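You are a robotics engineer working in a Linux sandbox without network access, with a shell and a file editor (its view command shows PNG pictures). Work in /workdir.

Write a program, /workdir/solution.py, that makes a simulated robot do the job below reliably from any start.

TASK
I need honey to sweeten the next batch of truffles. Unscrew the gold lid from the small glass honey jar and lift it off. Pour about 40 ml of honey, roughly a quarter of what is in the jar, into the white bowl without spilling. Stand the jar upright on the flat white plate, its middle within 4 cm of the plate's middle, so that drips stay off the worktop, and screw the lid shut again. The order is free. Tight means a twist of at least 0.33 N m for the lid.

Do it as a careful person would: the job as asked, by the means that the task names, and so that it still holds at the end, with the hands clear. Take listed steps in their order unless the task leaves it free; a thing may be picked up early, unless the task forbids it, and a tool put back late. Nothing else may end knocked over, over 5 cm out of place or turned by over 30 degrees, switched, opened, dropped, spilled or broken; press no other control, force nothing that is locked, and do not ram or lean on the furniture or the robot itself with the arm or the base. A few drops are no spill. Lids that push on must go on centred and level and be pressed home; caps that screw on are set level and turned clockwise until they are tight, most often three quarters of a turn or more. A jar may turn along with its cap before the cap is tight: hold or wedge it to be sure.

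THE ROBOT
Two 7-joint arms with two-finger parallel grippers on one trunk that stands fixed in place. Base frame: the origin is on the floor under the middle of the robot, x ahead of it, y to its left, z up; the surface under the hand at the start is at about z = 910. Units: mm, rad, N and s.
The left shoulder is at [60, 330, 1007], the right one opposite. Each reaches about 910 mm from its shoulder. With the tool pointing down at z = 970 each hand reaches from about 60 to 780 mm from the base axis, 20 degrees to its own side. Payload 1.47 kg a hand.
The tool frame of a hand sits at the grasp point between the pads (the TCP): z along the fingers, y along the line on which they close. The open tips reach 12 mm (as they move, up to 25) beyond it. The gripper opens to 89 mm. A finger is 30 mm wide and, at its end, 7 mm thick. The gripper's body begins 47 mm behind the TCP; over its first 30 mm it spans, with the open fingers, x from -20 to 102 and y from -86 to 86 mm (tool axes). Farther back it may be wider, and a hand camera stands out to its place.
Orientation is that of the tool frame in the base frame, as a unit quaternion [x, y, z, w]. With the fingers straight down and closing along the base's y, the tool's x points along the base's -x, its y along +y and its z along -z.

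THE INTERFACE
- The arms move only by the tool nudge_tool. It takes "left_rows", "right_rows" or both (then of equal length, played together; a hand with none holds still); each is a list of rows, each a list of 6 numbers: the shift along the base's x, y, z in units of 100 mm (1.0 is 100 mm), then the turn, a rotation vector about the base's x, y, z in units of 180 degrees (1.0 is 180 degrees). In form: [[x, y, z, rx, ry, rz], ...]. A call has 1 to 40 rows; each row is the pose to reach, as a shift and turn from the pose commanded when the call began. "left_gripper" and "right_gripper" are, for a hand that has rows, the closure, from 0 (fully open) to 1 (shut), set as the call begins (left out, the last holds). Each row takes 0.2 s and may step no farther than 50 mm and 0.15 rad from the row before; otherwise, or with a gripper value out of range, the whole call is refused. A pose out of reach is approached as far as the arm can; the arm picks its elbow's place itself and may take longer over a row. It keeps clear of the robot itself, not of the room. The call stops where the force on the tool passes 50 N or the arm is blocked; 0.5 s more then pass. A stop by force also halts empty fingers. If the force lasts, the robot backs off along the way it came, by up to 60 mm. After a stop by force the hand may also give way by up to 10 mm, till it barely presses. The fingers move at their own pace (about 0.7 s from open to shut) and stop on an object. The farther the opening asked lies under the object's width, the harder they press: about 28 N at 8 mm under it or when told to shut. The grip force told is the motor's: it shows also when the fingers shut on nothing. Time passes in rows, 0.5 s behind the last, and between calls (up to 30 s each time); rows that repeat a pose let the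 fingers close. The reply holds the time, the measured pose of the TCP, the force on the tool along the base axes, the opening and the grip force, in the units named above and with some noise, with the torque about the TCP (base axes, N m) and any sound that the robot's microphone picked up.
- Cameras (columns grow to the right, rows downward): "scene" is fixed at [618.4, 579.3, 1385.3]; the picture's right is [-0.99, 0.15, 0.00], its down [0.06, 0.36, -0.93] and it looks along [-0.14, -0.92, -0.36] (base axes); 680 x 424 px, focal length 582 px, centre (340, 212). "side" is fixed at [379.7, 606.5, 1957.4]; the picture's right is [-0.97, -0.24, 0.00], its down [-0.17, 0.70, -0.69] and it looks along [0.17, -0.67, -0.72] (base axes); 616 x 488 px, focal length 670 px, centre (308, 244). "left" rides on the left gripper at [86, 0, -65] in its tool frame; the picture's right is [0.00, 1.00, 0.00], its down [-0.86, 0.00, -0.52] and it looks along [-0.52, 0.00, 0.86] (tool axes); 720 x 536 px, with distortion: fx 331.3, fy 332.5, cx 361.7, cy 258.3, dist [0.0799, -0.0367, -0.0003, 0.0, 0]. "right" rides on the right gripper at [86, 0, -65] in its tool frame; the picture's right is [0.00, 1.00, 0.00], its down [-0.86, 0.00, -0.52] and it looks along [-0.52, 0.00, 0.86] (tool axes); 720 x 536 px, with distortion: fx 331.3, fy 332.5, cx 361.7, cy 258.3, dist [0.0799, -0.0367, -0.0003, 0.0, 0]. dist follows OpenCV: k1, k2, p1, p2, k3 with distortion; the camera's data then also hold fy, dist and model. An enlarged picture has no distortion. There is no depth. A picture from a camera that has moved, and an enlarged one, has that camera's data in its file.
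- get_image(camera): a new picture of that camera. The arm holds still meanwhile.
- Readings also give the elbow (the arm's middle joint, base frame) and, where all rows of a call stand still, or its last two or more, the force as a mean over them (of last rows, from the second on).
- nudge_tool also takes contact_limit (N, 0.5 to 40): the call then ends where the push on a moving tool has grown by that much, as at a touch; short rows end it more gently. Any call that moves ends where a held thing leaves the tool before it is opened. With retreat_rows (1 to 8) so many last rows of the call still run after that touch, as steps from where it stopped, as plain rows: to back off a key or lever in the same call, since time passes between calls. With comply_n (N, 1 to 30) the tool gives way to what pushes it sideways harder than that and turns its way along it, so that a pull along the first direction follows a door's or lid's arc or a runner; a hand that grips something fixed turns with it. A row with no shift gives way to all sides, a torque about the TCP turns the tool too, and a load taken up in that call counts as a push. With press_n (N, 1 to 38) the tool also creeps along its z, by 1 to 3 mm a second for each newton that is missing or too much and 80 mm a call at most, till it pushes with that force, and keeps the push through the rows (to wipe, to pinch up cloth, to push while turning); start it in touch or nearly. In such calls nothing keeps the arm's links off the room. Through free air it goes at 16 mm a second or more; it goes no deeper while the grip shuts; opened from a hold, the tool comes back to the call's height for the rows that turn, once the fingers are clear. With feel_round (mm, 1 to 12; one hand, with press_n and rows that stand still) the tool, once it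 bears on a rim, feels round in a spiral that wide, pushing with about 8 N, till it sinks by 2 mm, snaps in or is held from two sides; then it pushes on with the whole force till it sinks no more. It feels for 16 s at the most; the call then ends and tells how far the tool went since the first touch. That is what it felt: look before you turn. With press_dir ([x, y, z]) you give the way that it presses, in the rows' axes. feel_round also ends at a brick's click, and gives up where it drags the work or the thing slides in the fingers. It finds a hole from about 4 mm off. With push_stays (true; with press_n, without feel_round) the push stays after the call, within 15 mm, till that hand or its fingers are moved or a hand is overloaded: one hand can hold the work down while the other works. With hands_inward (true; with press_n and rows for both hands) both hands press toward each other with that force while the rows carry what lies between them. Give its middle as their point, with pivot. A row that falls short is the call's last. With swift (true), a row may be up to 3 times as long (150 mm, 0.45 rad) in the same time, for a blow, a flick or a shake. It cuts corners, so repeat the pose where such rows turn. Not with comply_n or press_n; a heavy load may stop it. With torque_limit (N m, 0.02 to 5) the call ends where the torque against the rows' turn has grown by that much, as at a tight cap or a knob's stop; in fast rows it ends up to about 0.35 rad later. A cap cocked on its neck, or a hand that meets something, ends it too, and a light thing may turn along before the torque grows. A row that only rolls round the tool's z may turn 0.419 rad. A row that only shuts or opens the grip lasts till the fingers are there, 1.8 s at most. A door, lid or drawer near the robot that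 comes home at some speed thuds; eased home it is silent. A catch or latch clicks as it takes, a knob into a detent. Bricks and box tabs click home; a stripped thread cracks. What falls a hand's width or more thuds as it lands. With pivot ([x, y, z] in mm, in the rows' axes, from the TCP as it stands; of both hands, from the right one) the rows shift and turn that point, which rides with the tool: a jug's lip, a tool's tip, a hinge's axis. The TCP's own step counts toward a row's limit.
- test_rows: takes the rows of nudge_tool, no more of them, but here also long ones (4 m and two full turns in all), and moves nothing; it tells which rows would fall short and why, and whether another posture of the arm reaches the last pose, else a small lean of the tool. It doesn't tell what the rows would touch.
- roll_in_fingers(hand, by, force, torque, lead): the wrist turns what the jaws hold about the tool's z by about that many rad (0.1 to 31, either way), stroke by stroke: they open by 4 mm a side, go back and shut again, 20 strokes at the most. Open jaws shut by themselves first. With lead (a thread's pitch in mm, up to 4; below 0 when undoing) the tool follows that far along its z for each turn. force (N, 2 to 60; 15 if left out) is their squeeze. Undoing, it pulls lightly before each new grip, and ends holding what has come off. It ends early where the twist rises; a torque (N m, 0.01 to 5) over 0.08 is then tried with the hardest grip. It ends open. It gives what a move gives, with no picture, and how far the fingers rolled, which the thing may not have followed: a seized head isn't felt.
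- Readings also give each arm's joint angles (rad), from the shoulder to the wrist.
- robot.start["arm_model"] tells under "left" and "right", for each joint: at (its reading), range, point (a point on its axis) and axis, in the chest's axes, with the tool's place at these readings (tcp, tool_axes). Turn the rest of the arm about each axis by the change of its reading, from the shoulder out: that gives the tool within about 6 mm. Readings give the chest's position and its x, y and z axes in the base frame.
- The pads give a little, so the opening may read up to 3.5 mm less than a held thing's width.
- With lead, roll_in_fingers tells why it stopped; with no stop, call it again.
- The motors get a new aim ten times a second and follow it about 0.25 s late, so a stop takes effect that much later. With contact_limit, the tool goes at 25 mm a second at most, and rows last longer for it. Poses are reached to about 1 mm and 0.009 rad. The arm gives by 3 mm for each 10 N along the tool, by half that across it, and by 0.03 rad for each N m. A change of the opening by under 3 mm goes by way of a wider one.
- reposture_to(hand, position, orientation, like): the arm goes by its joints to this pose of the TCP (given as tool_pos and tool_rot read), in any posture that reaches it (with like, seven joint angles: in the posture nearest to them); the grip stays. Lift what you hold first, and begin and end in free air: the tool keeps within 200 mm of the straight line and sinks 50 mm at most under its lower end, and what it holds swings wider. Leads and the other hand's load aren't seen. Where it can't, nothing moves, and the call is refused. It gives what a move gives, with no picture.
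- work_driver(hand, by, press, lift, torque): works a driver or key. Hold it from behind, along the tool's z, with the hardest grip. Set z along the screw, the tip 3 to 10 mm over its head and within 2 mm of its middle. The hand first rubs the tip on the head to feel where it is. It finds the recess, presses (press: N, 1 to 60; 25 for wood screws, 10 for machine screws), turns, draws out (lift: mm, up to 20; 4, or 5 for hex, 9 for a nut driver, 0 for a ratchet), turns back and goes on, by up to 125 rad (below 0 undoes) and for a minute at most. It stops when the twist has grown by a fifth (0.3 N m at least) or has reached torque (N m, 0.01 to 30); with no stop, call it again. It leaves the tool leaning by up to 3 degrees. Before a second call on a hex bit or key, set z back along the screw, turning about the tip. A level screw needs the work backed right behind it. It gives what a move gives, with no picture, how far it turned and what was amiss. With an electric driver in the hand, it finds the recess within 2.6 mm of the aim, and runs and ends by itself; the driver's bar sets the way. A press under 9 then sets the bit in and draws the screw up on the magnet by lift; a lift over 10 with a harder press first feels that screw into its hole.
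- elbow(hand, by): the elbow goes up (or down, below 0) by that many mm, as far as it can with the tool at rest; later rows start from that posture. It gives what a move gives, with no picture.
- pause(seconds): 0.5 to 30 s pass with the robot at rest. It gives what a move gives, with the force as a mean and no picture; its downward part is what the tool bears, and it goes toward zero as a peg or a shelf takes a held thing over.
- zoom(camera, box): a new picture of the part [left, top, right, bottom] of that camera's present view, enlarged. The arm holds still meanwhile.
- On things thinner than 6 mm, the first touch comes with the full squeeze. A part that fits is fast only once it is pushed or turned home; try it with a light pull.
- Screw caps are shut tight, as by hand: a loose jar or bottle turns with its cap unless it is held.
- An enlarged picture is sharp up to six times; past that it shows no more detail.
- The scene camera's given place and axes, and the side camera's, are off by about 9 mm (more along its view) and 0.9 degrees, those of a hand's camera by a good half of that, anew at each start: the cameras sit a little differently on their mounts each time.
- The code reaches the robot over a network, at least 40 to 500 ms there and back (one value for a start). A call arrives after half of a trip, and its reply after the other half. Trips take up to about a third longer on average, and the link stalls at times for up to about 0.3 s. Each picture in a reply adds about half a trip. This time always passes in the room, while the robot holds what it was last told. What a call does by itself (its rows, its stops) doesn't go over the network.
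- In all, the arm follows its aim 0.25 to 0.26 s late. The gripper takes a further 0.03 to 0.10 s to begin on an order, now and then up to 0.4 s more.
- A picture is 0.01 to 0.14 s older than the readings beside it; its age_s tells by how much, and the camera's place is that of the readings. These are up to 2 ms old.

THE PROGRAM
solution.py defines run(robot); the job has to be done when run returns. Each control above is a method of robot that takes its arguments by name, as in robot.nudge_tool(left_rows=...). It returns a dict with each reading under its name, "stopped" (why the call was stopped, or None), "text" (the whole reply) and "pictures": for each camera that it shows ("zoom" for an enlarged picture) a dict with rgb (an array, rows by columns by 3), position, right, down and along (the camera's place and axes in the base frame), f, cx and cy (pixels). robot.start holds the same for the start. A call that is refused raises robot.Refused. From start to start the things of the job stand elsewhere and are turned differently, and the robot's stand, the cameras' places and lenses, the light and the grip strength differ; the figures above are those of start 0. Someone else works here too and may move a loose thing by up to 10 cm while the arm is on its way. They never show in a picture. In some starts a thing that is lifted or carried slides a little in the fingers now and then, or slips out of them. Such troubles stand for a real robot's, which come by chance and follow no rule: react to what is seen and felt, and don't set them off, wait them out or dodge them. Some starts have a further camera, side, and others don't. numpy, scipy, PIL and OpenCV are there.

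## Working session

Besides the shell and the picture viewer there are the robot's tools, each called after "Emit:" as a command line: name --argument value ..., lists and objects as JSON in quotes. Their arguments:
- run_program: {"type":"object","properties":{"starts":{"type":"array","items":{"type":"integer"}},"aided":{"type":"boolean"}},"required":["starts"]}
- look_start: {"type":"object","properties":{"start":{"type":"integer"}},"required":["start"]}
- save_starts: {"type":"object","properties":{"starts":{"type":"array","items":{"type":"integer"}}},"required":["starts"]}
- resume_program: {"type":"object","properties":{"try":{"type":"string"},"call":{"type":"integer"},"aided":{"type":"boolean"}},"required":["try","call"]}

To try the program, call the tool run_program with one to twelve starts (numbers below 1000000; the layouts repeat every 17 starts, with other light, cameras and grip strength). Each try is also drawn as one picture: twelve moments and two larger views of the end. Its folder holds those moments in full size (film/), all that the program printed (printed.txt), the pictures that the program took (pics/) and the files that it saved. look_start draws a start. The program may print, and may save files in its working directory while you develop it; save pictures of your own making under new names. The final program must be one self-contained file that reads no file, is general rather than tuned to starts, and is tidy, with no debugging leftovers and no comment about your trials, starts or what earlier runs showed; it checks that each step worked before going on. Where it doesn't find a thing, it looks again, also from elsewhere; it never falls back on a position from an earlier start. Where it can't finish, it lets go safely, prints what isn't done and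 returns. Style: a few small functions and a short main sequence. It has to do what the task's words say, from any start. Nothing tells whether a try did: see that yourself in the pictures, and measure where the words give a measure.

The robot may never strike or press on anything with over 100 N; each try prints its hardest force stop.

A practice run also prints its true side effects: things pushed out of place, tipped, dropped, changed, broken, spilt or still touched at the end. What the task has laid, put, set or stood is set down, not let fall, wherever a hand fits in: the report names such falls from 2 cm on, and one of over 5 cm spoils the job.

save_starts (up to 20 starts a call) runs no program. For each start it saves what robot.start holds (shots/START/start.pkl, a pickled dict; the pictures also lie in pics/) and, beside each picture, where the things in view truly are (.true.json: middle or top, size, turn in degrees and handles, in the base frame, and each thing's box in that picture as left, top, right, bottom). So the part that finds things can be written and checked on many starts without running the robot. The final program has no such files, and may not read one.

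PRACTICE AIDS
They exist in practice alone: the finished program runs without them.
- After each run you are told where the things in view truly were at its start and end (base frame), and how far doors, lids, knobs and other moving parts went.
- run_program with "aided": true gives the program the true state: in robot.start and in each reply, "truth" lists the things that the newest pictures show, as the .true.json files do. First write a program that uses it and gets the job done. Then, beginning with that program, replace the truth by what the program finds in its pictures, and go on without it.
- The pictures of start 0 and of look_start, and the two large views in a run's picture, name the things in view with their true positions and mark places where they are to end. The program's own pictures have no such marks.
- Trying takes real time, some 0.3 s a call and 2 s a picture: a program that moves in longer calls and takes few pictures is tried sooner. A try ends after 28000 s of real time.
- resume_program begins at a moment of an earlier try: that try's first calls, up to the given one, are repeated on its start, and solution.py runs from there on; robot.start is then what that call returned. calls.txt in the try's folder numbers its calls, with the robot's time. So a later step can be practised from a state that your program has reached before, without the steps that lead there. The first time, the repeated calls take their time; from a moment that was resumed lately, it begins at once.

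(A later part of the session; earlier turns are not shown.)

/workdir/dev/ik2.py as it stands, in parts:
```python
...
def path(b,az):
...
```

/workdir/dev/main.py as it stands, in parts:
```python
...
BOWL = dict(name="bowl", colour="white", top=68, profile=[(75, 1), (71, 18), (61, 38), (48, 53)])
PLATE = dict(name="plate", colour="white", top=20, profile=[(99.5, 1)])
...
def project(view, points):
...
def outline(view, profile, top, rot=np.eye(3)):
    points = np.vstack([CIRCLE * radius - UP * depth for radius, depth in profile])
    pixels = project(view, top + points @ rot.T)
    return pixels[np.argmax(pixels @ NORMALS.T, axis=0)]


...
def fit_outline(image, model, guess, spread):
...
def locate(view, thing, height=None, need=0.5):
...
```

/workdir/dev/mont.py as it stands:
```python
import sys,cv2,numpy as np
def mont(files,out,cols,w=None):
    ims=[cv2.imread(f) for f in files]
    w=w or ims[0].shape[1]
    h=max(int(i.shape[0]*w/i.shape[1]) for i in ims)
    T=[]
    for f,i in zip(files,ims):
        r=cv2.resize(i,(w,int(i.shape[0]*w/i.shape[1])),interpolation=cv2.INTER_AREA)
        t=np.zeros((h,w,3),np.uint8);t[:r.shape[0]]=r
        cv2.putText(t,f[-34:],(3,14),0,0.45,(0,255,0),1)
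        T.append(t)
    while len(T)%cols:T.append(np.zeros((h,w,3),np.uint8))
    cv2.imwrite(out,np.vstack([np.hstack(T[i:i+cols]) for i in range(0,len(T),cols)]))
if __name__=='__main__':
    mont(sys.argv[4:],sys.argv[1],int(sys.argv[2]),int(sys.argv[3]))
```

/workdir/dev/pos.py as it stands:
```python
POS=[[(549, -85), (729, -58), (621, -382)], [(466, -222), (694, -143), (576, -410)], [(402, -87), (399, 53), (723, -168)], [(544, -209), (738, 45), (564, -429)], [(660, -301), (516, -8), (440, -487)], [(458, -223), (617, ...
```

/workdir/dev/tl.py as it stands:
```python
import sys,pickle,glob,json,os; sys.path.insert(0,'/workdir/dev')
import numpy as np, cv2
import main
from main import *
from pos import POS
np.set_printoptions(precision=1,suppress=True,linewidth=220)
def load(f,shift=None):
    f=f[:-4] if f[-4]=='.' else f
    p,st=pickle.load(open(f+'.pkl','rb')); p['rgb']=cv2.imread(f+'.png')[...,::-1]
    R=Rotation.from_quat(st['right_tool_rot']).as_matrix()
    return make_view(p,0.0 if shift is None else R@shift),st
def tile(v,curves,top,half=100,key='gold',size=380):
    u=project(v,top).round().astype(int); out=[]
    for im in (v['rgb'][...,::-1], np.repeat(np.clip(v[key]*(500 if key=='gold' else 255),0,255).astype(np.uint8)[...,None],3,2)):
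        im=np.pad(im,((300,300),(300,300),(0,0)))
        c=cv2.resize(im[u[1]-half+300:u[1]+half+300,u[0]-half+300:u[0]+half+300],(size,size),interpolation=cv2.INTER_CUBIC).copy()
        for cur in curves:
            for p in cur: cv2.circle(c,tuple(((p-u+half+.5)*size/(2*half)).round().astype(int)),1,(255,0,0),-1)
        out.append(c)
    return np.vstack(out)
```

```bash
cd /workdir; ls runs/016_start2 | head -80; cat runs/016_start2/log.txt | cut -c1-220 | sed -n 95,330p
```

```text
calls.txt
film
film.png
log.txt
pics
printed.txt
solution.py
v004.pkl
v004.png
v006.pkl
v006.png
v008.pkl
v008.png
v010.pkl
v010.png
v013.pkl
v013.png
v017.pkl
v017.png
v019.pkl
v019.png
v023.pkl
v023.png
v024.pkl
v024.png
v028.pkl
v028.png
v031.pkl
v031.png
v034.pkl
v034.png
v036.pkl
v036.png
v038.pkl
v038.png
v041.pkl
v041.png
v044.pkl
v044.png
v045.pkl
v045.png
v048.pkl
v048.png
v049.pkl
v049.png
v052.pkl
v052.png
v053.pkl
v053.png
v056.pkl
v056.png
v057.pkl
v057.png
v060.pkl
v060.png
v061.pkl
v061.png
v066.pkl
v066.png
v067.pkl
v067.png
v069.pkl
v069.png
v071.pkl
v071.png
v077.pkl
v077.png
v085.pkl
v085.png
v087.pkl
v087.png
v091.pkl
v091.png
      L p[520.5, 149.9, 1115.4] F[0.5, 0.8, -0.3] T[0.0, -0.02, 0.07] w67.3 g27.6 q[ 0.2 -0.1 -0.3  2.3  1.6  1.4  0.9]
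      R p[385.6, -122.0, 1122.1] F[-0.9, 0.1, -1.3] T[0.0, 0.0, -0.02] w58.4 g28.1 q[-0.1 -0.6  0.2  2.3  0.8  1.4 -1.6]
[34] tNone get_image {'camera': 'right'} honey jar [520.0, 150.0, 1121.0] tilt 1 yaw -60.0; cereal bowl [399.0, 53.0, 944.0] tilt 0 yaw 91.0; lid [386.0, -115.0, 1115.0] tilt 42 yaw -174.0;
   # cand bowl [398.9  55.6 981.8] 0.67 0.93 0.61
[35] t69.9 nudge_tool {'right_rows': 1}
      L p[520.4, 150.0, 1115.4] F[-0.9, -0.4, 0.5] T[-0.01, -0.01, 0.01] w67.3 g27.8 q[ 0.2 -0.1 -0.3  2.3  1.6  1.4  0.9]
      R p[383.6, -118.4, 1122.3] F[0.5, 0.2, -0.3] T[-0.01, 0.03, 0.01] w58.4 g27.8 q[-0.1 -0.6  0.2  2.3  0.8  1.4 -1.6]
[36] tNone get_image {'camera': 'right'} honey jar [520.0, 150.0, 1121.0] tilt 1 yaw -60.0; cereal bowl [399.0, 53.0, 944.0] tilt 0 yaw 91.0; lid [384.0, -111.0, 1115.0] tilt 42 yaw -174.0;
   # cand bowl [398.9  55.4 981.8] 0.69 0.97 0.66
[37] t72.3 nudge_tool {'left_rows': 7}
      L p[373.1, 53.3, 1112.8] F[-0.7, 0.4, 0.0] T[-0.02, -0.03, -0.02] w67.3 g27.4 q[ 0.3 -0.4 -0.2  2.6  1.6  1.4  0.9]
      R p[383.5, -118.4, 1122.2] F[-0.6, -0.9, 0.1] T[-0.02, 0.03, 0.02] w58.4 g27.2 q[-0.1 -0.6  0.2  2.3  0.8  1.4 -1.6]
[38] tNone get_image {'camera': 'left'} honey jar [373.0, 54.0, 1118.0] tilt 1 yaw -73.0; cereal bowl [399.0, 53.0, 944.0] tilt 0 yaw 91.0; lid [384.0, -111.0, 1115.0] tilt 42 yaw -174.0;
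[39] t74.3 nudge_tool {'left_rows': 6}
      L p[350.4, 55.5, 1105.5] F[0.4, -0.2, 1.3] T[-0.01, -0.02, 0.0] w67.3 g28.2 q[ 0.3 -0.5 -0.2  2.7  1.6  1.4  1.5]
      R p[383.6, -118.5, 1122.2] F[-0.3, -0.4, 0.0] T[-0.02, 0.03, 0.0] w58.4 g27.7 q[-0.1 -0.6  0.2  2.3  0.8  1.4 -1.6]
[40] t75.9 nudge_tool {'left_rows': 5}
      L p[340.9, 53.8, 1084.4] F[-0.1, -0.8, 1.2] T[-0.03, 0.02, 0.01] w67.3 g27.9 q[ 0.3 -0.5 -0.2  2.8  1.6  1.4  1.8]
      R p[383.6, -118.5, 1122.2] F[0.0, -0.7, -0.1] T[0.03, -0.01, -0.02] w58.4 g28.3 q[-0.1 -0.6  0.2  2.3  0.8  1.4 -1.6]
[41] tNone get_image {'camera': 'right'} honey jar [345.0, 54.0, 1087.0] tilt 55 yaw -80.0; cereal bowl [399.0, 53.0, 944.0] tilt 0 yaw 91.0; lid [384.0, -111.0, 1115.0] tilt 42 yaw -174.0;
   # cand bowl [398.9  55.2 981.8] 0.65 0.89 0.57
[42] t77.6 nudge_tool {'left_rows': 4}
      L p[339.0, 53.9, 1080.7] F[0.2, 0.7, 0.7] T[0.0, -0.01, 0.0] w67.3 g27.7 q[ 0.3 -0.5 -0.2  2.8  1.6  1.4  2. ]
      R p[383.6, -118.4, 1122.2] F[-0.7, 0.1, 0.6] T[0.0, -0.03, -0.03] w58.4 g27.2 q[-0.1 -0.6  0.2  2.3  0.8  1.4 -1.6]
[43] t80.7 pause {'seconds': 2.5}
      L p[338.9, 53.9, 1080.8] F[0.08, 0.03, -0.02] T[0.02, -0.03, -0.02] w67.3 g28.1 q[ 0.3 -0.5 -0.2  2.8  1.6  1.4  2. ]
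      R p[383.5, -118.4, 1122.2] F[-0.09, -0.13, -0.06] T[-0.02, 0.03, 0.04] w58.4 g27.7 q[-0.1 -0.6  0.2  2.3  0.8  1.4 -1.6]
   # tilt 65.75807675240785
[44] tNone get_image {'camera': 'right'} honey jar [344.0, 54.0, 1083.0] tilt 66 yaw -82.0; cereal bowl [399.0, 53.0, 944.0] tilt 0 yaw 91.0; lid [384.0, -111.0, 1115.0] tilt 42 yaw -174.0;
[45] tNone get_image {'camera': 'left'} honey jar [344.0, 54.0, 1083.0] tilt 66 yaw -82.0; cereal bowl [399.0, 53.0, 944.0] tilt 0 yaw 91.0; lid [384.0, -111.0, 1115.0] tilt 42 yaw -174.0;
[46] t81.9 nudge_tool {'left_rows': 1}
      L p[339.2, 53.9, 1079.0] F[0.0, 0.8, -0.4] T[-0.02, -0.04, -0.04] w67.3 g27.3 q[ 0.3 -0.5 -0.2  2.8  1.6  1.4  2. ]
      R p[383.6, -118.4, 1122.2] F[0.9, -0.8, -0.9] T[-0.01, -0.02, 0.01] w58.4 g27.3 q[-0.1 -0.6  0.2  2.3  0.8  1.4 -1.6]
[47] t85.0 pause {'seconds': 2.5}
      L p[339.2, 54.0, 1079.1] F[-0.01, -0.07, -0.1] T[-0.01, 0.0, 0.01] w67.3 g27.7 q[ 0.3 -0.5 -0.2  2.8  1.6  1.4  2. ]
      R p[383.5, -118.4, 1122.2] F[-0.07, 0.01, 0.07] T[-0.01, 0.02, -0.03] w58.4 g28.1 q[-0.1 -0.6  0.2  2.3  0.8  1.4 -1.6]
   # tilt 68.06442820479293
[48] tNone get_image {'camera': 'right'} honey jar [345.0, 54.0, 1081.0] tilt 68 yaw -82.0; cereal bowl [399.0, 53.0, 944.0] tilt 0 yaw 91.0; lid [384.0, -111.0, 1115.0] tilt 42 yaw -174.0;
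[49] tNone get_image {'camera': 'left'} honey jar [345.0, 54.0, 1081.0] tilt 68 yaw -82.0; cereal bowl [399.0, 53.0, 944.0] tilt 0 yaw 91.0; lid [384.0, -111.0, 1115.0] tilt 42 yaw -174.0;
[50] t86.2 nudge_tool {'left_rows': 1}
      L p[340.3, 54.8, 1080.4] F[0.3, 0.2, -1.1] T[-0.01, 0.02, 0.02] w67.3 g27.9 q[ 0.3 -0.5 -0.2  2.8  1.6  1.4  2.1]
      R p[383.6, -118.4, 1122.2] F[-0.1, -0.5, -0.5] T[0.02, -0.03, 0.05] w58.4 g27.9 q[-0.1 -0.6  0.2  2.3  0.8  1.4 -1.6]
[51] t89.3 pause {'seconds': 2.5}
      L p[340.2, 54.7, 1080.3] F[0.0, 0.03, -0.03] T[0.01, 0.01, 0.02] w67.3 g28.0 q[ 0.3 -0.5 -0.2  2.8  1.6  1.4  2.1]
      R p[383.5, -118.4, 1122.2] F[0.15, 0.16, -0.05] T[-0.02, 0.0, 0.03] w58.4 g27.8 q[-0.1 -0.6  0.2  2.3  0.8  1.4 -1.6]
   # tilt 70.04943707763209
[52] tNone get_image {'camera': 'right'} honey jar [346.0, 55.0, 1082.0] tilt 70 yaw -83.0; cereal bowl [399.0, 53.0, 944.0] tilt 0 yaw 91.0; lid [384.0, -111.0, 1115.0] tilt 42 yaw -174.0;
[53] tNone get_image {'camera': 'left'} honey jar [346.0, 55.0, 1082.0] tilt 70 yaw -83.0; cereal bowl [399.0, 53.0, 944.0] tilt 0 yaw 91.0; lid [384.0, -111.0, 1115.0] tilt 42 yaw -174.0;
[54] t90.6 nudge_tool {'left_rows': 1}
      L p[339.3, 53.8, 1079.4] F[-0.2, 0.1, 0.3] T[-0.01, 0.01, -0.01] w67.3 g28.0 q[ 0.3 -0.5 -0.2  2.8  1.6  1.4  2.1]
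      R p[383.5, -118.4, 1122.2] F[0.2, 0.0, -1.0] T[-0.01, 0.01, 0.03] w58.4 g27.8 q[-0.1 -0.6  0.2  2.3  0.8  1.4 -1.6]
[55] t93.7 pause {'seconds': 2.5}
      L p[339.3, 53.9, 1079.8] F[0.03, 0.08, -0.08] T[-0.01, -0.02, -0.01] w67.3 g28.1 q[ 0.3 -0.5 -0.2  2.8  1.6  1.4  2.1]
      R p[383.5, -118.4, 1122.2] F[-0.04, -0.01, -0.16] T[0.01, -0.01, 0.04] w58.4 g27.5 q[-0.1 -0.6  0.2  2.3  0.8  1.4 -1.6]
   # tilt 72.26259573691156
[56] tNone get_image {'camera': 'right'} honey jar [345.0, 54.0, 1082.0] tilt 72 yaw -83.0; cereal bowl [399.0, 53.0, 944.0] tilt 0 yaw 91.0; lid [384.0, -111.0, 1115.0] tilt 42 yaw -174.0;
[57] tNone get_image {'camera': 'left'} honey jar [345.0, 54.0, 1082.0] tilt 72 yaw -83.0; cereal bowl [399.0, 53.0, 944.0] tilt 0 yaw 91.0; lid [384.0, -111.0, 1115.0] tilt 42 yaw -174.0;
[58] t95.0 nudge_tool {'left_rows': 1}
      L p[340.5, 54.8, 1080.1] F[0.7, -0.2, -0.9] T[-0.01, 0.05, -0.02] w67.3 g27.5 q[ 0.3 -0.5 -0.2  2.8  1.6  1.4  2.2]
      R p[383.5, -118.4, 1122.2] F[-0.5, 0.0, -0.4] T[-0.03, -0.02, -0.02] w58.4 g27.9 q[-0.1 -0.6  0.2  2.3  0.8  1.4 -1.6]
[59] t98.1 pause {'seconds': 2.5}
      L p[340.4, 54.8, 1080.2] F[0.05, 0.06, -0.02] T[-0.02, 0.01, 0.01] w67.3 g27.4 q[ 0.3 -0.5 -0.2  2.8  1.6  1.4  2.2]
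      R p[383.5, -118.4, 1122.2] F[-0.05, -0.08, -0.04] T[0.01, -0.03, 0.02] w58.4 g27.9 q[-0.1 -0.6  0.2  2.3  0.8  1.4 -1.6]
   # tilt 73.81965000667121
[60] tNone get_image {'camera': 'right'} honey jar [346.0, 55.0, 1082.0] tilt 74 yaw -84.0; cereal bowl [399.0, 53.0, 944.0] tilt 0 yaw 91.0; lid [384.0, -111.0, 1115.0] tilt 42 yaw -174.0;
[61] tNone get_image {'camera': 'left'} honey jar [346.0, 55.0, 1082.0] tilt 74 yaw -84.0; cereal bowl [399.0, 53.0, 944.0] tilt 0 yaw 91.0; lid [384.0, -111.0, 1115.0] tilt 42 yaw -174.0;
[62] t101.1 nudge_tool {'left_rows': 6}
      L p[342.2, 54.2, 1091.8] F[-0.3, -0.2, 1.4] T[0.04, 0.03, 0.0] w67.3 g27.7 q[ 0.3 -0.5 -0.2  2.7  1.6  1.4  1.7]
      R p[383.6, -118.5, 1122.2] F[0.1, 0.0, 0.0] T[0.01, 0.0, 0.0] w58.4 g27.9 q[-0.1 -0.6  0.2  2.3  0.8  1.4 -1.6]
[63] t102.7 pause {'seconds': 1}
      L p[342.2, 54.3, 1092.0] F[-0.11, 0.1, -0.02] T[0.0, 0.02, 0.04] w67.3 g27.4 q[ 0.3 -0.5 -0.2  2.7  1.6  1.4  1.7]
      R p[383.5, -118.4, 1122.2] F[-0.03, 0.1, -0.09] T[-0.02, -0.05, -0.01] w58.4 g27.7 q[-0.1 -0.6  0.2  2.3  0.8  1.4 -1.6]
[64] t104.7 nudge_tool {'left_rows': 7}
      L p[374.8, 56.5, 1115.1] F[0.4, -0.3, 0.4] T[0.02, -0.01, -0.02] w67.3 g27.7 q[ 0.3 -0.4 -0.2  2.6  1.6  1.4  0.9]
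      R p[383.5, -118.4, 1122.2] F[0.5, -0.4, 0.5] T[0.01, -0.03, -0.05] w58.4 g27.7 q[-0.1 -0.6  0.2  2.3  0.8  1.4 -1.6]
[65] t106.4 nudge_tool {'left_rows': 5}
      L p[520.5, 147.0, 1111.7] F[-0.1, 0.3, -0.2] T[0.0, 0.03, 0.01] w67.3 g27.4 q[ 0.2 -0.1 -0.3  2.3  1.6  1.4  0.9]
      R p[383.6, -118.5, 1122.2] F[-0.4, 0.2, 0.1] T[0.02, 0.0, 0.01] w58.4 g27.8 q[-0.1 -0.6  0.2  2.3  0.8  1.4 -1.6]
[66] tNone get_image {'camera': 'right'} honey jar [521.0, 147.0, 1118.0] tilt 0 yaw -60.0; cereal bowl [399.0, 53.0, 944.0] tilt 0 yaw 91.0; lid [384.0, -111.0, 1115.0] tilt 42 yaw -174.0;
[67] tNone get_image {'camera': 'left'} honey jar [521.0, 148.0, 1118.0] tilt 0 yaw -60.0; cereal bowl [399.0, 53.0, 944.0] tilt 0 yaw 91.0; lid [384.0, -111.0, 1115.0] tilt 42 yaw -174.0;
[68] t109.7 nudge_tool {'right_rows': 11}
      L p[520.4, 147.0, 1112.0] F[-0.2, 0.5, -0.9] T[0.01, -0.02, 0.02] w67.3 g27.9 q[ 0.2 -0.1 -0.3  2.3  1.6  1.4  0.9]
      R p[469.5, -69.8, 1219.5] F[-0.5, -0.3, -0.2] T[-0.01, 0.0, -0.02] w58.4 g27.7 q[-0.1  0.3  1.   1.1 -0.2  1.9  0.5]
[69] tNone get_image {'camera': 'right'} honey jar [521.0, 148.0, 1118.0] tilt 0 yaw -60.0; cereal bowl [399.0, 53.0, 944.0] tilt 0 yaw 91.0; lid [471.0, -70.0, 1209.0] tilt 0 yaw 119.0;
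   # cand jar [ 469.8  -69.7 1214.5] 1.0 0.79 0.76
[70] t112.4 nudge_tool {'left_rows': 9}
      L p[469.7, -67.9, 1115.0] F[0.5, 0.7, 0.3] T[-0.03, -0.01, -0.02] w67.3 g27.5 q[ 0.5 -0.1  0.   2.3  2.1  0.9  0.8]
      R p[469.3, -69.7, 1219.0] F[0.0, 0.5, 0.0] T[0.03, 0.0, -0.01] w58.4 g27.7 q[-0.1  0.3  1.   1.1 -0.2  1.9  0.5]
[71] tNone get_image {'camera': 'right'} honey jar [469.0, -68.0, 1121.0] tilt 0 yaw -60.0; cereal bowl [399.0, 53.0, 944.0] tilt 0 yaw 91.0; lid [470.0, -70.0, 1209.0] tilt 0 yaw 119.0;
[72] t113.8 nudge_tool {'right_rows': 3}
      L p[469.3, -67.8, 1115.1] F[-0.2, -0.6, 0.0] T[0.02, 0.0, -0.03] w67.3 g27.6 q[ 0.5 -0.1  0.   2.3  2.1  1.   0.8]
      R p[469.5, -68.4, 1194.8] F[-0.9, 0.2, 0.1] T[0.01, -0.03, 0.0] w58.4 g27.5 q[-0.2  0.2  1.   1.2 -0.2  1.8  0.4]
[73] t114.6 nudge_tool {'right_rows': 1}
      L p[469.3, -67.9, 1115.1] F[0.6, -0.7, -0.6] T[-0.01, 0.01, 0.01] w67.3 g28.2 q[ 0.5 -0.1  0.   2.3  2.1  1.   0.8]
      R p[470.0, -67.4, 1195.4] F[0.2, 0.2, -0.7] T[-0.01, 0.0, 0.01] w58.4 g27.7 q[-0.2  0.2  1.   1.2 -0.2  1.8  0.4]
[74] t115.4 nudge_tool {'right_rows': 1}
      L p[469.2, -67.9, 1115.1] F[-0.6, -0.2, 0.1] T[0.01, -0.02, 0.02] w67.3 g27.4 q[ 0.5 -0.1  0.   2.3  2.1  1.   0.8]
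      R p[469.9, -67.4, 1195.4] F[-0.1, 0.5, 0.4] T[-0.03, 0.0, -0.01] w58.4 g28.0 q[-0.2  0.2  1.   1.2 -0.2  1.8  0.4]
[75] t117.2 nudge_tool {'right_rows': 9, 'contact_limit': 4}
      L p[469.3, -67.5, 1113.1] F[0.2, 0.0, 0.3] T[0.01, 0.03, -0.01] w67.3 g28.3 q[ 0.5 -0.1  0.   2.3  2.1  1.   0.8]
      R p[469.9, -67.9, 1184.0] F[0.2, 0.4, 0.7] T[0.01, 0.0, 0.02] w58.4 g27.3 q[-0.2  0.2  1.   1.3 -0.2  1.8  0.4]
      stopped in row 6 (right hand): the force on the tool changed by as much as was asked; the commanded pose now lies on the row's line, as far along as the tool got
[76] t164.8 roll_in_fingers {'hand': 'right', 'by': 12, 'force': 28, 'torque': 0.6, 'lead': 3}
      L p[469.3, -67.3, 1112.3] F[0.0, -0.39, 0.01] T[0.04, 0.04, -0.01] w67.3 g28.1 q[ 0.5 -0.1  0.   2.3  2.1  1.   0.8]
      R p[468.1, -66.1, 1180.6] F[0.23, 0.42, 0.03] T[-0.02, 0.0, 0.0] w73.2 g0.0 q[ 0.1  0.1  0.5  1.3 -0.1  1.7  0.2]
      fingers rolled: 9.931
      strokes: 6
      stopped: the twist at the wrist rose to the torque asked for
[77] tNone get_image {'camera': 'right'} honey jar [469.0, -67.0, 1118.0] tilt 1 yaw -61.0; cereal bowl [399.0, 53.0, 944.0] tilt 0 yaw 91.0; lid [469.0, -66.0, 1163.0] tilt 1 yaw -100.0;
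   # cand jar [ 468.3  -66.3 1168. ] 1.0 0.62 0.62
[78] t166.0 nudge_tool {'right_rows': 1, 'right_gripper': 0.12}
      L p[469.3, -67.3, 1112.2] F[0.22, 0.21, 0.01] T[-0.04, -0.02, 0.0] w67.3 g27.9 q[ 0.5 -0.1  0.   2.3  2.1  1.   0.8]
      R p[468.2, -66.1, 1180.6] F[0.02, -0.28, -0.03] T[-0.02, 0.0, 0.0] w78.3 g0.0 q[ 0.1  0.1  0.5  1.3 -0.1  1.7  0.2]
[79] t167.8 nudge_tool {'right_rows': 6}
      L p[469.3, -67.3, 1112.3] F[0.5, -0.9, 1.0] T[0.03, 0.0, -0.01] w67.3 g28.1 q[ 0.5 -0.1  0.   2.3  2.1  1.   0.8]
      R p[463.5, -69.3, 1175.1] F[0.8, 0.1, 0.5] T[0.02, 0.02, -0.02] w78.3 g0.0 q[ 0.1 -0.5  0.5  2.2  0.   0.8  0.3]
[80] t169.3 nudge_tool {'right_rows': 1, 'right_gripper': 1}
      L p[469.5, -67.7, 1111.8] F[0.76, -0.65, 0.31] T[0.03, 0.06, -0.09] w67.3 g28.2 q[ 0.5 -0.1  0.   2.3  2.1  1.   0.8]
      R p[463.2, -68.7, 1175.7] F[-0.92, 1.07, 0.59] T[0.01, 0.03, 0.07] w59.5 g27.5 q[ 0.1 -0.5  0.5  2.2  0.   0.8  0.3]
[81] t170.3 nudge_tool {'left_rows': 1, 'left_gripper': 0}
      L p[469.5, -67.8, 1113.2] F[0.35, -0.49, -1.0] T[-0.04, 0.02, -0.02] w88.8 g0.1 q[ 0.5 -0.1  0.   2.3  2.1  1.   0.8]
      R p[463.6, -69.1, 1174.1] F[-0.1, 0.4, 0.23] T[-0.01, 0.02, -0.01] w59.5 g27.3 q[ 0.1 -0.5  0.5  2.2  0.   0.8  0.3]
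[82] t171.5 nudge_tool {'left_rows': 3}
      L p[448.5, 6.4, 1113.5] F[-0.7, 0.5, 0.1] T[0.01, 0.01, 0.02] w88.8 g0.1 q[ 0.4 -0.3 -0.   2.5  2.   1.1  0.8]
      R p[463.5, -69.0, 1174.4] F[0.2, 0.2, 1.5] T[-0.01, 0.03, -0.03] w59.5 g27.9 q[ 0.1 -0.5  0.5  2.2  0.   0.8  0.3]
[83] t173.0 nudge_tool {'left_rows': 5}
      L p[519.8, 153.0, 1173.3] F[-0.4, -0.2, 0.7] T[-0.01, -0.01, 0.01] w88.8 g0.0 q[ 0.2 -0.2 -0.3  2.2  1.6  1.4  1.1]
      R p[463.9, -69.2, 1174.4] F[0.6, -0.2, -0.6] T[0.01, 0.01, 0.01] w59.5 g27.6 q[ 0.1 -0.5  0.5  2.2  0.   0.8  0.3]
[84] t176.0 nudge_tool {'right_rows': 8}
      L p[519.8, 152.7, 1173.3] F[0.6, -0.1, 0.0] T[0.0, 0.01, 0.03] w88.8 g0.0 q[ 0.2 -0.2 -0.3  2.3  1.6  1.4  1.1]
      R p[717.2, -170.6, 1116.4] F[0.2, 0.0, 1.0] T[0.02, 0.04, -0.02] w59.5 g27.6 q[-0.1  0.2  0.3  1.7 -0.1  0.6  0.1]
[85] tNone get_image {'camera': 'right'} honey jar [724.0, -170.0, 1058.0] tilt 1 yaw -62.0; cereal bowl [399.0, 53.0, 944.0] tilt 0 yaw 91.0; lid [723.0, -169.0, 1103.0] tilt 1 yaw -101.0;
   # cand plate [ 725.2 -165.5  932.9] 0.5 0.76 0.38
[86] t177.8 nudge_tool {'right_rows': 4}
      L p[519.9, 152.7, 1173.3] F[-1.0, 0.0, -0.2] T[-0.01, -0.01, 0.02] w88.8 g0.0 q[ 0.2 -0.2 -0.3  2.3  1.6  1.4  1.1]
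      R p[716.0, -172.1, 1042.1] F[0.7, 0.0, -0.2] T[-0.01, 0.03, 0.02] w59.5 g27.8 q[-0.1  0.2  0.3  1.8 -0.2  0.4  0.1]
[87] tNone get_image {'camera': 'right'} honey jar [722.0, -171.0, 984.0] tilt 1 yaw -62.0; cereal bowl [399.0, 53.0, 944.0] tilt 0 yaw 91.0; lid [722.0, -171.0, 1029.0] tilt 1 yaw -101.0;
   # cand plate [ 724.8 -166.3  932.4] 0.76 0.81 0.61
[88] t180.7 nudge_tool {'right_rows': 11, 'contact_limit': 4}
      L p[519.7, 152.7, 1173.3] F[0.6, 0.6, -0.2] T[-0.01, 0.01, -0.01] w88.8 g0.1 q[ 0.2 -0.2 -0.3  2.3  1.6  1.4  1.1]
      R p[716.4, -173.8, 1022.5] F[-1.3, -1.1, 0.7] T[0.02, -0.01, 0.02] w59.5 g27.9 q[-0.   0.3  0.3  1.9 -0.2  0.3  0.1]
      stopped in row 11 (right hand): the force on the tool changed by as much as was asked; the commanded pose now lies on the row's line, as far along as the tool got
[89] t182.7 nudge_tool {'right_rows': 1, 'right_gripper': 0}
      L p[519.7, 152.7, 1173.4] F[0.03, -0.14, 0.15] T[-0.01, 0.02, 0.01] w88.8 g0.1 q[ 0.2 -0.2 -0.3  2.3  1.6  1.4  1.1]
      R p[716.5, -172.7, 1021.5] F[0.05, -0.28, 0.13] T[0.02, 0.05, 0.01] w88.3 g0.1 q[-0.   0.3  0.3  1.9 -0.2  0.3  0.1]
[90] t183.8 nudge_tool {'right_rows': 2}
      L p[519.7, 152.7, 1173.4] F[-0.1, -0.7, -0.1] T[-0.03, -0.01, 0.01] w88.8 g0.0 q[ 0.2 -0.2 -0.3  2.3  1.6  1.4  1.1]
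      R p[673.7, -184.1, 1074.0] F[0.7, -0.5, 0.2] T[0.0, -0.02, -0.01] w88.3 g0.0 q[-0.1  0.1  0.3  2.  -0.1  0.4  0. ]
[91] tNone get_image {'camera': 'right'} honey jar [723.0, -174.0, 964.0] tilt 0 yaw -63.0; cereal bowl [399.0, 53.0, 944.0] tilt 0 yaw 91.0; lid [723.0, -174.0, 1009.0] tilt 0 yaw -102.0;
   # cand plate [ 725.  -166.   933.4] 1.0 1.0 0.98
   # cand jar [ 725.1 -172.4 1011.6] 1.0 0.9 0.89
```

```bash
cd /workdir; cat > dev/crop.py <<'EOF'
import sys; sys.path.insert(0,'/workdir/dev')
from tl import *
def bowlcrop(f,bowl,half=75,size=300,shift=None):
    v,st=load(f,shift)
    u=project(v,np.r_[bowl[:2],945]).round().astype(int)
    im=np.pad(v['rgb'][...,::-1],((300,300),(300,300),(0,0)))
    c=cv2.resize(im[u[1]-half+300:u[1]+half+300,u[0]-half+300:u[0]+half+300],(size,size),interpolation=cv2.INTER_CUBIC).copy()
    cv2.putText(c,f[-16:],(3,14),0,0.45,(0,255,0),1)
    return c
if __name__=='__main__':
    rows=[]
    for s in (2,7,12,15):
        fs=sorted(glob.glob(f'runs/016_start{s}/v*.pkl'))
        k=1 if s==15 and not os.path.exists(f'runs/016_start{s}/v044.pkl') else 0
        rows.append(np.hstack([bowlcrop(f'runs/016_start{s}/v{n+k:03d}',np.array(POS[s][1]),size=260) for n in (44,48,52,56,60,66)]))
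    cv2.imwrite('pics/m.png',np.vstack(rows))
EOF
python3 dev/crop.py
```

```text
(no output)
```

View /workdir/pics/m.png

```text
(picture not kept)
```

```bash
cd /workdir; python3 dev/mont.py pics/m.png 4 400 $(for s in 2 7 12; do echo runs/016_start$s/v038.png runs/016_start$s/v061.png runs/016_start$s/v067.png runs/016_start$s/v060.png; done); cat runs/016_start2/printed.txt; ls runs; cat shots/2/pics/*right*.true.json | head -80
```

```text
lid [ 402.4  -86.1 1009. ] shift [ 4.2  1.5 -6.5] 0
carried [ 469.3  -67.2 1170. ]
shut rel holder [-1.5  1.  55.9]
undone 61.3 it has come off its thread and is still held -6.109 [ 1.   0.3 68.6]
in hand [ 0.8  1.1 -4.4]
bowl [398.9  55.4 981.8]
bowl [398.9  55.2 981.8]
in hand [ 0.3  0.1 -5. ]
seated [ 0.6 -0.4 70.9]
done up 164.8 the twist at the wrist rose to the torque asked for 9.931 [-1.2  1.2 68.3]
rel holder [-1.   1.  55.7]
plate None
plate [ 724.8 -166.3  932.4]
[ 725.  -166.   933.4] [ 725.1 -172.4 1011.6]
002_start0
003_start0
004_start0
005_start0
006_start0
007_start0
008_start0
009_start0
010_start0
011_start0
012_start0
013_start1
013_start11
013_start12
013_start15
013_start2
013_start3
013_start4
013_start5
013_start6
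013_start7
013_start8
013_start9
014_start15
015_start15
015_start2
015_start7
015_start9
016_start12
016_start15
016_start2
016_start7
{"time_s": 0.0, "things": [{"name": "honey jar", "centre": [402.0, -87.0, 958.0], "size": [70.0, 70.0, 96.0], "yaw": -39.0, "tilt": 0, "foot_top_z": [910.0, 1006.0], "box": [421, 175, 501, 253]}, {"name": "cereal bowl", "centre": [399.0, 53.0, 944.0], "size": [150.0, 148.0, 68.0], "yaw": 91.0, "tilt": 0, "foot_top_z": [910.0, 978.0], "box": [526, 147, 701, 289]}, {"name": "side plate", "top": [723.0, -168.0, 916.0], "size": [117.0, 117.0], "yaw": -70.0}, {"name": "lid", "centre": [402.0, -87.0, 1002.0], "size": [60.0, 59.0, 14.0], "yaw": -39.0, "tilt": 0, "foot_top_z": [995.0, 1009.0], "box": [440, 210, 507, 272]}, {"name": "spark button", "centre": [435.0, 299.0, 920.0], "handles": [[435.0, 299.0, 925.0]], "moves": "slides", "axis": [0.0, 0.0, -1.0], "now": -0.0, "shut_open": [0.0, 3.0]}, {"name": "small burner cap", "centre": [565.0, 294.0, 938.0], "size": [54.0, 54.0, 6.0], "yaw": -90.0, "tilt": 0, "foot_top_z": [935.0, 941.0], "box": [705, 309, 741, 342]}, {"name": "front right hob knob", "centre": [437.0, 363.0, 927.0], "handles": [[437.0, 363.0, 928.0]], "moves": "turns", "axis": [0.0, 0.0, 1.0], "pivot": [437.0, 363.0, 917.0], "now": 0.0, "shut_open": [0.0, 160.0]}, {"name": "back right hob knob", "centre": [437.0, 419.0, 927.0], "handles": [[437.0, 419.0, 928.0]], "moves": "turns", "axis": [0.0, 0.0, 1.0], "pivot": [437.0, 419.0, 917.0], "now": 0.0, "shut_open": [0.0, 160.0]}, {"name": "pan support", "centre": [665.0, 302.0, 934.0], "size": [286.0, 388.0, 34.0], "yaw": -90.0, "tilt": 0, "foot_top_z": [917.0, 951.0], "box": [577, 258, 741, 457]}]}
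```

View /workdir/pics/m.png

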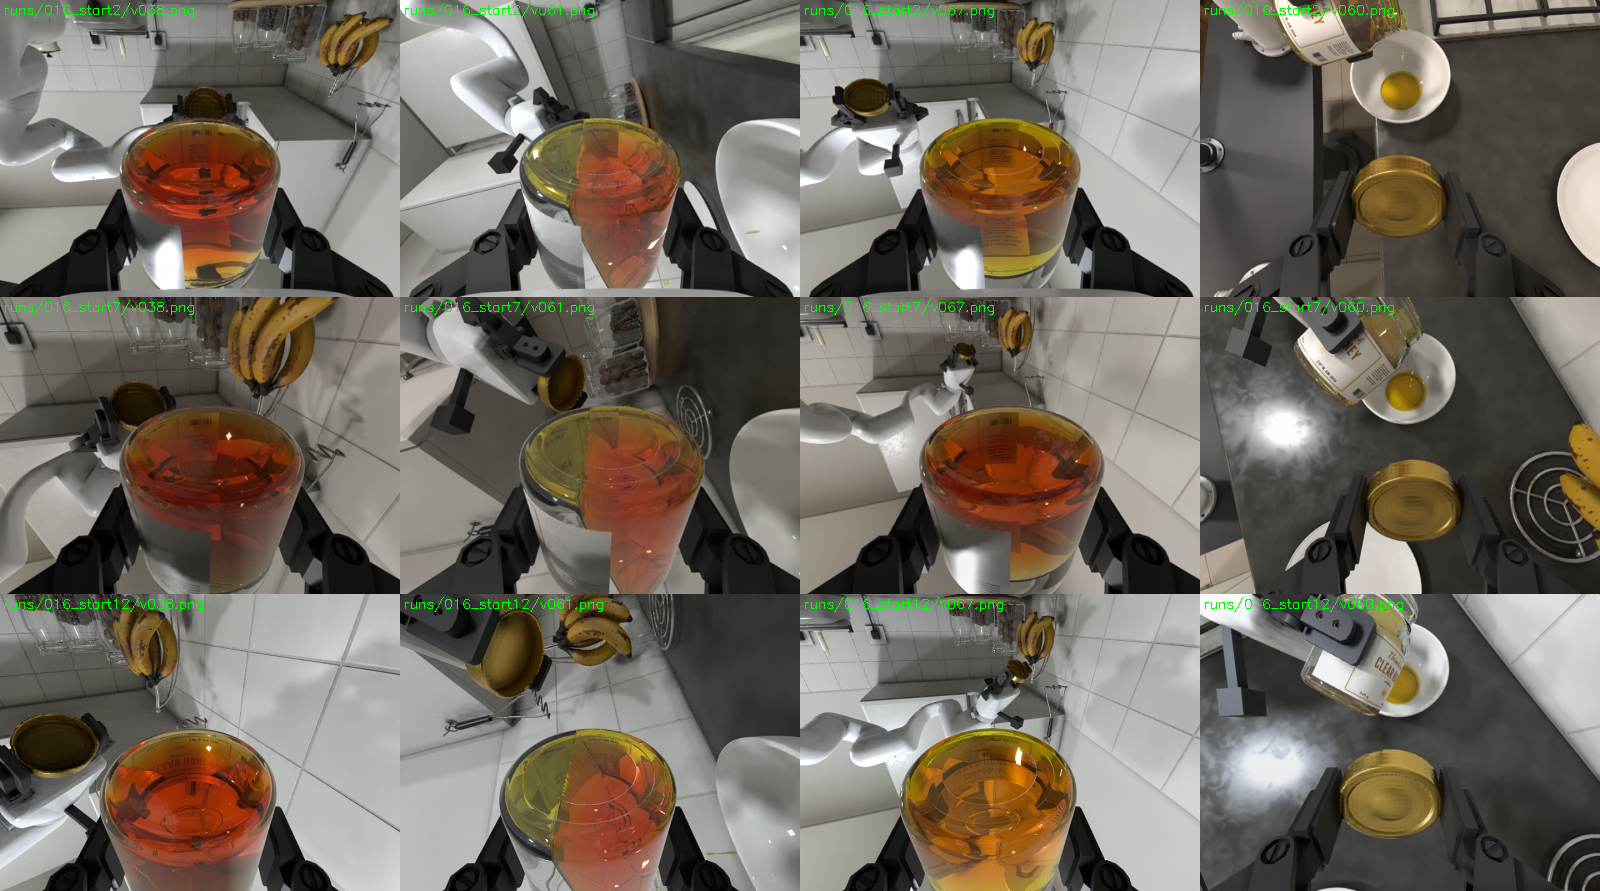

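```bash
cd /workdir; grep -h '^lid' runs/016_start*/printed.txt; cat > dev/t4.py <<'EOF'
import sys,re; sys.path.insert(0,'/workdir/dev')
from tl import *
def yellow(rgb):
    img = cv2.GaussianBlur(rgb.astype(np.float32), (0, 0), 0.7) + 1
    return (img[...,:2].mean(2)-img[...,2])/(img.max(2)+15)
for s in (2,7,12,15):
    txt=open(f'runs/016_start{s}/printed.txt').read()
    sh=np.array(re.search(r'shift \[(.*?)\]',txt).group(1).split(),float)
    k=1 if s==15 else 0
    v,st=load(f'runs/016_start{s}/v{36+k:03d}',sh); bowl=locate(v,BOWL); print(s,'bowl',bowl,POS[s][1])
    for n in (41,44,48,52,56,60,66):
        v,st=load(f'runs/016_start{s}/v{n+k:03d}',sh)
        out=[]
        for im in (v['gold'],yellow(v['rgb'])):
            p,m=fit_outline(im,lambda p:outline(v,[(p[2],0)],np.r_[p[:2],924.]),np.r_[bowl[:2],36],[10,10,20])
            out.append(f'c {p[:2]-bowl[:2]} r {p[2]:.2f} m {m:.2f}')
        t,m=fit_outline(v['white'],lambda p:outline(v,BOWL['profile'],p),bowl,[50,50,3])
        print('  ',n,*out,'rim',t-bowl,round(m,2),sep=' | ')
EOF
python3 dev/t4.py; cat dev/kin.py | head -60; cat dev/ik3.py
```

```text
lid [ 447.1 -172.2 1009. ] shift [ 0.5  6.7 -0.4] 0
lid [ 725.1  -86.1 1009. ] shift [-3.9  0.2 -1.5] 0
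lid [ 402.4  -86.1 1009. ] shift [ 4.2  1.5 -6.5] 0
lid [ 335.9 -433.6 1009. ] shift [ 8.  -7.4 -5. ] 0
2 bowl [398.9  55.4 981.8] (399, 53)
   | 41 | c [0. 0.] r 36.00 m 0.00 | c [0. 0.] r 36.00 m 0.00 | rim | [ 0.  -0.2 -0.1] | 0.89
   | 44 | c [0. 0.] r 36.00 m 0.00 | c [0. 0.] r 36.00 m 0.00 | rim | [-0.1 -0.2  0.1] | 0.82
   | 48 | c [1.  2.2] r 20.88 m 0.94 | c [1.  2.2] r 20.33 m 0.92 | rim | [-0.1 -0.2  0.2] | 0.78
   | 52 | c [2.6 3.2] r 30.69 m 1.00 | c [2.7 3. ] r 30.32 m 1.00 | rim | [-0.1 -0.1  0.1] | 0.82
   | 56 | c [0.5 1.4] r 35.48 m 1.00 | c [0.4 1.4] r 34.98 m 1.00 | rim | [-0.1 -0.2  0.1] | 0.75
   | 60 | c [1.8 2.7] r 37.90 m 0.99 | c [1.9 2.7] r 37.32 m 0.96 | rim | [-0.1 -0.1  0.2] | 0.79
   | 66 | c [1.9 2.5] r 38.13 m 1.00 | c [2.  2.6] r 37.34 m 0.97 | rim | [ 0.  -0.1  0.2] | 0.97
7 bowl [ 628.  -334.7  981.5] (626, -335)
   | 41 | c [0. 0.] r 36.00 m 0.00 | c [0. 0.] r 36.00 m 0.00 | rim | [-0.9 -0.4  1.8] | 0.64
   | 44 | c [0. 0.] r 36.00 m 0.00 | c [0. 0.] r 36.00 m 0.00 | rim | [-0.4 -0.1  1.1] | 0.61
   | 48 | c [ 6.3 -3.4] r 20.37 m 1.00 | c [ 6.5 -3.4] r 20.05 m 0.93 | rim | [-0.9 -0.3  1.9] | 0.61
   | 52 | c [ 4.5 -2.3] r 30.47 m 0.78 | c [ 4.6 -2.3] r 30.03 m 0.79 | rim | [-0.8 -0.4  1.9] | 0.61
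   | 56 | c [1.3 0. ] r 35.63 m 0.94 | c [1.4 0.1] r 35.18 m 0.97 | rim | [-0.9 -0.4  2. ] | 0.61
   | 60 | c [2.8 0.7] r 38.34 m 0.96 | c [3.1 0.8] r 37.89 m 0.94 | rim | [-0.7 -0.3  1.5] | 0.62
   | 66 | c [3.  0.7] r 38.53 m 0.99 | c [3.  0.8] r 37.87 m 0.99 | rim | [-0. -0. -0.] | 1.0
12 bowl [752.6 -76.4 979.9] (754, -77)
   | 41 | c [ 14.5 -11.3] r 45.19 m 0.00 | c [7.2 0.8] r 39.59 m 0.00 | rim | [ 0.  -0.  -0.2] | 0.58
   | 44 | c [0. 0.] r 36.00 m 0.00 | c [0. 0.] r 36.00 m 0.00 | rim | [ 0.1 -0.1 -0.5] | 0.57
   | 48 | c [-7.4  1.1] r 27.08 m 0.32 | c [-7.9  0.4] r 26.37 m 0.36 | rim | [ 0.5  0.1 -1.3] | 0.58
   | 52 | c [-2.  -1.7] r 32.14 m 0.67 | c [-1.9 -1.5] r 31.93 m 0.69 | rim | [ 0.6  0.2 -1.4] | 0.57
   | 56 | c [ 0.1 -1. ] r 35.09 m 0.62 | c [ 0.2 -0.8] r 34.80 m 0.65 | rim | [ 0.8  0.2 -1.9] | 0.57
   | 60 | c [0.8 0.9] r 38.54 m 0.60 | c [1. 1.] r 38.07 m 0.60 | rim | [ 0.8  0.3 -1.8] | 0.56
   | 66 | c [0.8 1.6] r 38.81 m 1.00 | c [0.7 1.7] r 38.20 m 1.00 | rim | [-0.2  0.7 -0. ] | 1.0
15 bowl [475.8 -51.  980.5] (477, -50)
   | 41 | c [0. 0.] r 36.00 m 0.00 | c [0. 0.] r 36.00 m 0.00 | rim | [-0.1 -0.3  0.1] | 0.81
   | 44 | c [0. 0.] r 36.00 m 0.00 | c [0. 0.] r 36.00 m 0.00 | rim | [ 0.1 -0.3 -0.3] | 0.76
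   | 48 | c [-1.3 -6.9] r 18.39 m 1.00 | c [-1.3 -6.9] r 18.19 m 1.00 | rim | [ 0.2 -0.3 -0.7] | 0.78
   | 52 | c [ 0.3 -5.5] r 30.48 m 0.83 | c [ 0.5 -5.5] r 30.00 m 0.79 | rim | [ 0.2 -0.2 -0.5] | 0.75
   | 56 | c [ 0.2 -1.8] r 34.47 m 0.96 | c [ 0.3 -1.7] r 34.02 m 1.00 | rim | [ 0.1 -0.2 -0.5] | 0.75
   | 60 | c [0.9 0.1] r 38.87 m 1.00 | c [0.9 0.1] r 38.34 m 1.00 | rim | [ 0.1 -0.3 -0.4] | 0.76
   | 66 | c [0.7 0.3] r 38.89 m 1.00 | c [0.9 0.2] r 38.33 m 1.00 | rim | [ 0.2  0.3 -0.4] | 0.93
import numpy as np, pickle
from scipy.spatial.transform import Rotation as Rot
from scipy.optimize import least_squares
S=pickle.load(open('/workdir/shots/0/start.pkl','rb'))
class Arm:
    def __init__(s,hand,st=S):
        m=st['arm_model'][hand]; s.q0=np.array(m['at']); s.lim=np.array(m['range'])
        s.pt=np.array(m['point'])+st['chest position']; s.ax=np.array(m['axis']); s.ax/=np.linalg.norm(s.ax,axis=1)[:,None]
        s.tcp=np.array(m['tcp'])+st['chest position']; s.R=Rot.from_matrix(np.array(m['tool_axes']).T).as_matrix()
    def fk(s,q,full=False):
        R=np.eye(3);t=np.zeros(3);P=[];A=[]
        for i in range(7):
            P.append(R@s.pt[i]+t);A.append(R@s.ax[i])
            r=Rot.from_rotvec(s.ax[i]*(q[i]-s.q0[i])).as_matrix()
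            t=t+R@(s.pt[i]-r@s.pt[i]);R=R@r
        if full: return R@s.tcp+t,R@s.R,np.array(P),np.array(A)
        return R@s.tcp+t,R@s.R
    def ik(s,p,R,seed,w=0.02,it=80):
        q=np.array(seed,float)
        for k in range(it):
            pp,RR,P,A=s.fk(q,True)
            e=np.r_[(p-pp)/300,Rot.from_matrix(R@RR.T).as_rotvec()]
            if np.abs(e).max()<2e-4: break
            J=np.vstack([np.cross(A,pp-P).T/300,A.T])
            d=J.T@np.linalg.solve(J@J.T+1e-3*np.eye(6),e)
            d*=min(1,0.3/np.abs(d).max())
            q=np.clip(q+d,s.lim[:,0]+.02,s.lim[:,1]-.02)
        return q,np.abs(e).max()
def side(az,tilt=0,up=False):
    z=np.array([np.cos(az)*np.cos(tilt),np.sin(az)*np.cos(tilt),-np.sin(tilt)])
    y=np.array([-np.sin(az),np.cos(az),0])*(-1 if up else 1)
    return np.c_[np.cross(y,z),y,z]
if __name__=='__main__':
    np.set_printoptions(precision=2,suppress=True,linewidth=200)
    L=Arm('left');rng=np.random.default_rng(0)
    print(side(0))
    for p in ([450,-50,1110],[480,-100,1110]):
      for az in (-30,-45,-60,-75,-90):
        sols=[]
        for k in range(30):
            seed=np.r_[rng.uniform(0,1.2),rng.uniform(-.5,.8),rng.uniform(-.5,.5),rng.uniform(.5,1.5),rng.uniform(-3,3),rng.uniform(-1.5,2),rng.uniform(-3,3)]
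            q,e=L.ik(np.array(p,float),side(np.radians(az)),seed)
            if e<1e-3: sols.append(q)
        print(p,az,len(sols))
        for q in sols[:5]:
            _,_,P,_=L.fk(q,True);print('   ',q,P[3].round(),P[4].round())
import sys; sys.path.insert(0,'dev')
from kin import *
from pos import POS
np.set_printoptions(precision=2,suppress=True,linewidth=200)
A=Arm('right')
def frame(a,t):
    a,t=np.radians([a,t]); z=np.array([np.sin(t)*np.cos(a),np.sin(t)*np.sin(a),-np.cos(t)]); x=np.array([np.cos(t)*np.cos(a),np.cos(t)*np.sin(a),np.sin(t)]); return np.c_[x,np.cross(z,x),z]
seed=[0,-.3,0,1.6,0,1.6,0]
for t in (0,10,20,30,40):
    out=[]
    for z in (1013,1075,1175,1250):
        q=np.array(seed,float); best=0; lo=None
        for d in range(450,950,5):
            q,e=A.ik(np.array([60+d,-330,z]),frame(0,t),q)
            if e<1e-3: best=d
            else: break
        q=np.array(seed,float)
        for d in range(450,50,-10):
            q,e=A.ik(np.array([60+d,-330,z]),frame(0,t),q)
            if e<1e-3: lo=d
            else: break
        out.append((z,lo,best))
    print(t,out)
q,e=A.ik(np.array([470,-70,1175.]),frame(15,0),seed); print('W',q,e, A.fk(q,True)[2].round())
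q,e=A.ik(np.array([400,-280,1250.]),frame(0,35),seed); print('home',q,e)
# watch poses
for b in [p[1] for p in POS]+[(340,120),(330,-20),(400,150),(830,-120),(790,130),(690,-390)]:
    s=f'{b}'
    for u in (45,60,75,90):
        R=frame(u,42); C=np.r_[b,925]-340*(R@[-np.sin(np.radians(15)),0,np.cos(np.radians(15))]); p=C-R@[86,0,-65]
        q,e=A.ik(p,R,[0.5,-.3,0,1.6,0,1.6,0],it=200); s+=f'  {u}:'+('X' if e>1e-3 else str(q.round(1))).ljust(38)
    print(s)
L=Arm('left')
def side2(az):
    z=np.array([np.cos(az),np.sin(az),0]); x=np.array([0,0,-1.]); return np.c_[x,np.cross(z,x),z]
print(L.ik(np.array([520,150,1114.]),side2(np.radians(-75)),[.576,-0.11,-0.042,2.304,2.105,0.955,0.768]))
print(L.ik(np.array([480,170,1200.]),side2(np.radians(-75)),[.576,-0.11,-0.042,2.304,2.105,0.955,0.768]))
```

```bash
cd /workdir; cat > dev/t5.py <<'EOF'
import sys,re; sys.path.insert(0,'/workdir/dev')
from tl import *
main.log=lambda *a: print('      ',*a)
fs=[]
for s in (2,7,12,15):
    txt=open(f'runs/016_start{s}/printed.txt').read()
    sh=np.array(re.search(r'shift \[(.*?)\]',txt).group(1).split(),float)
    F=sorted(glob.glob(f'runs/016_start{s}/v*.pkl'))[-3:]
    for f in F:
        v,st=load(f,sh); hint=np.r_[POS[s][2],930.]
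        t,m=fit_outline(v['white'],lambda p:outline(v,PLATE['profile'],p),hint,[50,50,3])
        print(f,t-hint,round(m,2)); locate(v,PLATE); fs.append(f[:-3]+'png')
from mont import mont
mont([f for i,f in enumerate(fs) if i%3==0]+[f for i,f in enumerate(fs) if i%3==1],'pics/m.png',4,380)
EOF
python3 dev/t5.py; python3 - <<'EOF'
import json,glob
seen={}
for f in glob.glob('/workdir/shots/*/pics/*.true.json'):
    for t in json.load(open(f))['things']:
        if 'centre' in t and 'size' in t: seen.setdefault(t['name'],[]).append(t['centre']+t['size']+[t.get('foot_top_z',[0,0])[1]])
import numpy as np
for k,v in seen.items():
    v=np.array(v); print(k,len(v),v[:,:2].min(0),v[:,:2].max(0),v[0,3:])
EOF
```

```text
runs/016_start2/v085.pkl [2.3 2.5 2.8] 0.76
       cand plate [ 725.2 -165.5  932.9] 0.5 0.76 0.38
runs/016_start2/v087.pkl [1.8 1.7 2.4] 0.81
       cand plate [ 724.8 -166.3  932.4] 0.76 0.81 0.61
runs/016_start2/v091.pkl [1.9 2.  3.4] 1.0
       cand plate [ 725.  -166.   933.4] 1.0 1.0 0.98
runs/016_start7/v085.pkl [ 1.9 -0.7  4.3] 0.85
       cand plate [ 441.9 -592.8  934.2] 0.69 0.83 0.56
runs/016_start7/v087.pkl [ 2.  -0.3  3.4] 0.81
       cand plate [ 442.  -592.3  933.4] 0.66 0.82 0.54
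runs/016_start7/v091.pkl [ 2.2 -0.5  3.5] 0.89
       cand plate [ 442.2 -592.5  933.5] 0.79 0.89 0.69
runs/016_start12/v085.pkl [0.5 1.6 4. ] 0.72
       cand plate [ 469.5 -377.4  934. ] 0.58 0.72 0.41
runs/016_start12/v087.pkl [1.4 1.  3.2] 0.79
       cand plate [ 470.4 -378.   933.2] 0.61 0.79 0.48
runs/016_start12/v091.pkl [0.9 1.4 4.2] 0.92
       cand plate [ 469.9 -377.6  934.2] 0.75 0.92 0.68
runs/016_start15/v086.pkl [ 1.1 -0.8  2.7] 0.74
       cand plate [ 584.2 -388.8  932.6] 0.62 0.72 0.45
runs/016_start15/v088.pkl [ 0.9 -1.2  2.2] 0.71
       cand plate [ 584.  -389.3  932.2] 0.58 0.68 0.39
runs/016_start15/v092.pkl [ 1.4 -0.9  2.6] 0.93
       cand plate [ 584.4 -388.9  932.6] 0.84 0.93 0.78
honey jar 68 [ 335. -434.] [730. -85.] [  70.   70.   96. 1006.]
cereal bowl 68 [ 399. -335.] [754.  53.] [150. 148.  68. 978.]
lid 56 [ 335. -434.] [703. -85.] [  60.   59.   14. 1009.]
small burner cap 32 [515. 194.] [615. 294.] [ 54.  54.   6. 941.]
side plate 36 [ 440. -592.] [ 621. -353.] [200. 197.  20. 930.]
food processor base 4 [ 148. -666.] [ 148. -666.] [ 216.  268.  144. 1054.]
pan support 8 [665. 302.] [665. 302.] [286. 388.  34. 951.]
```

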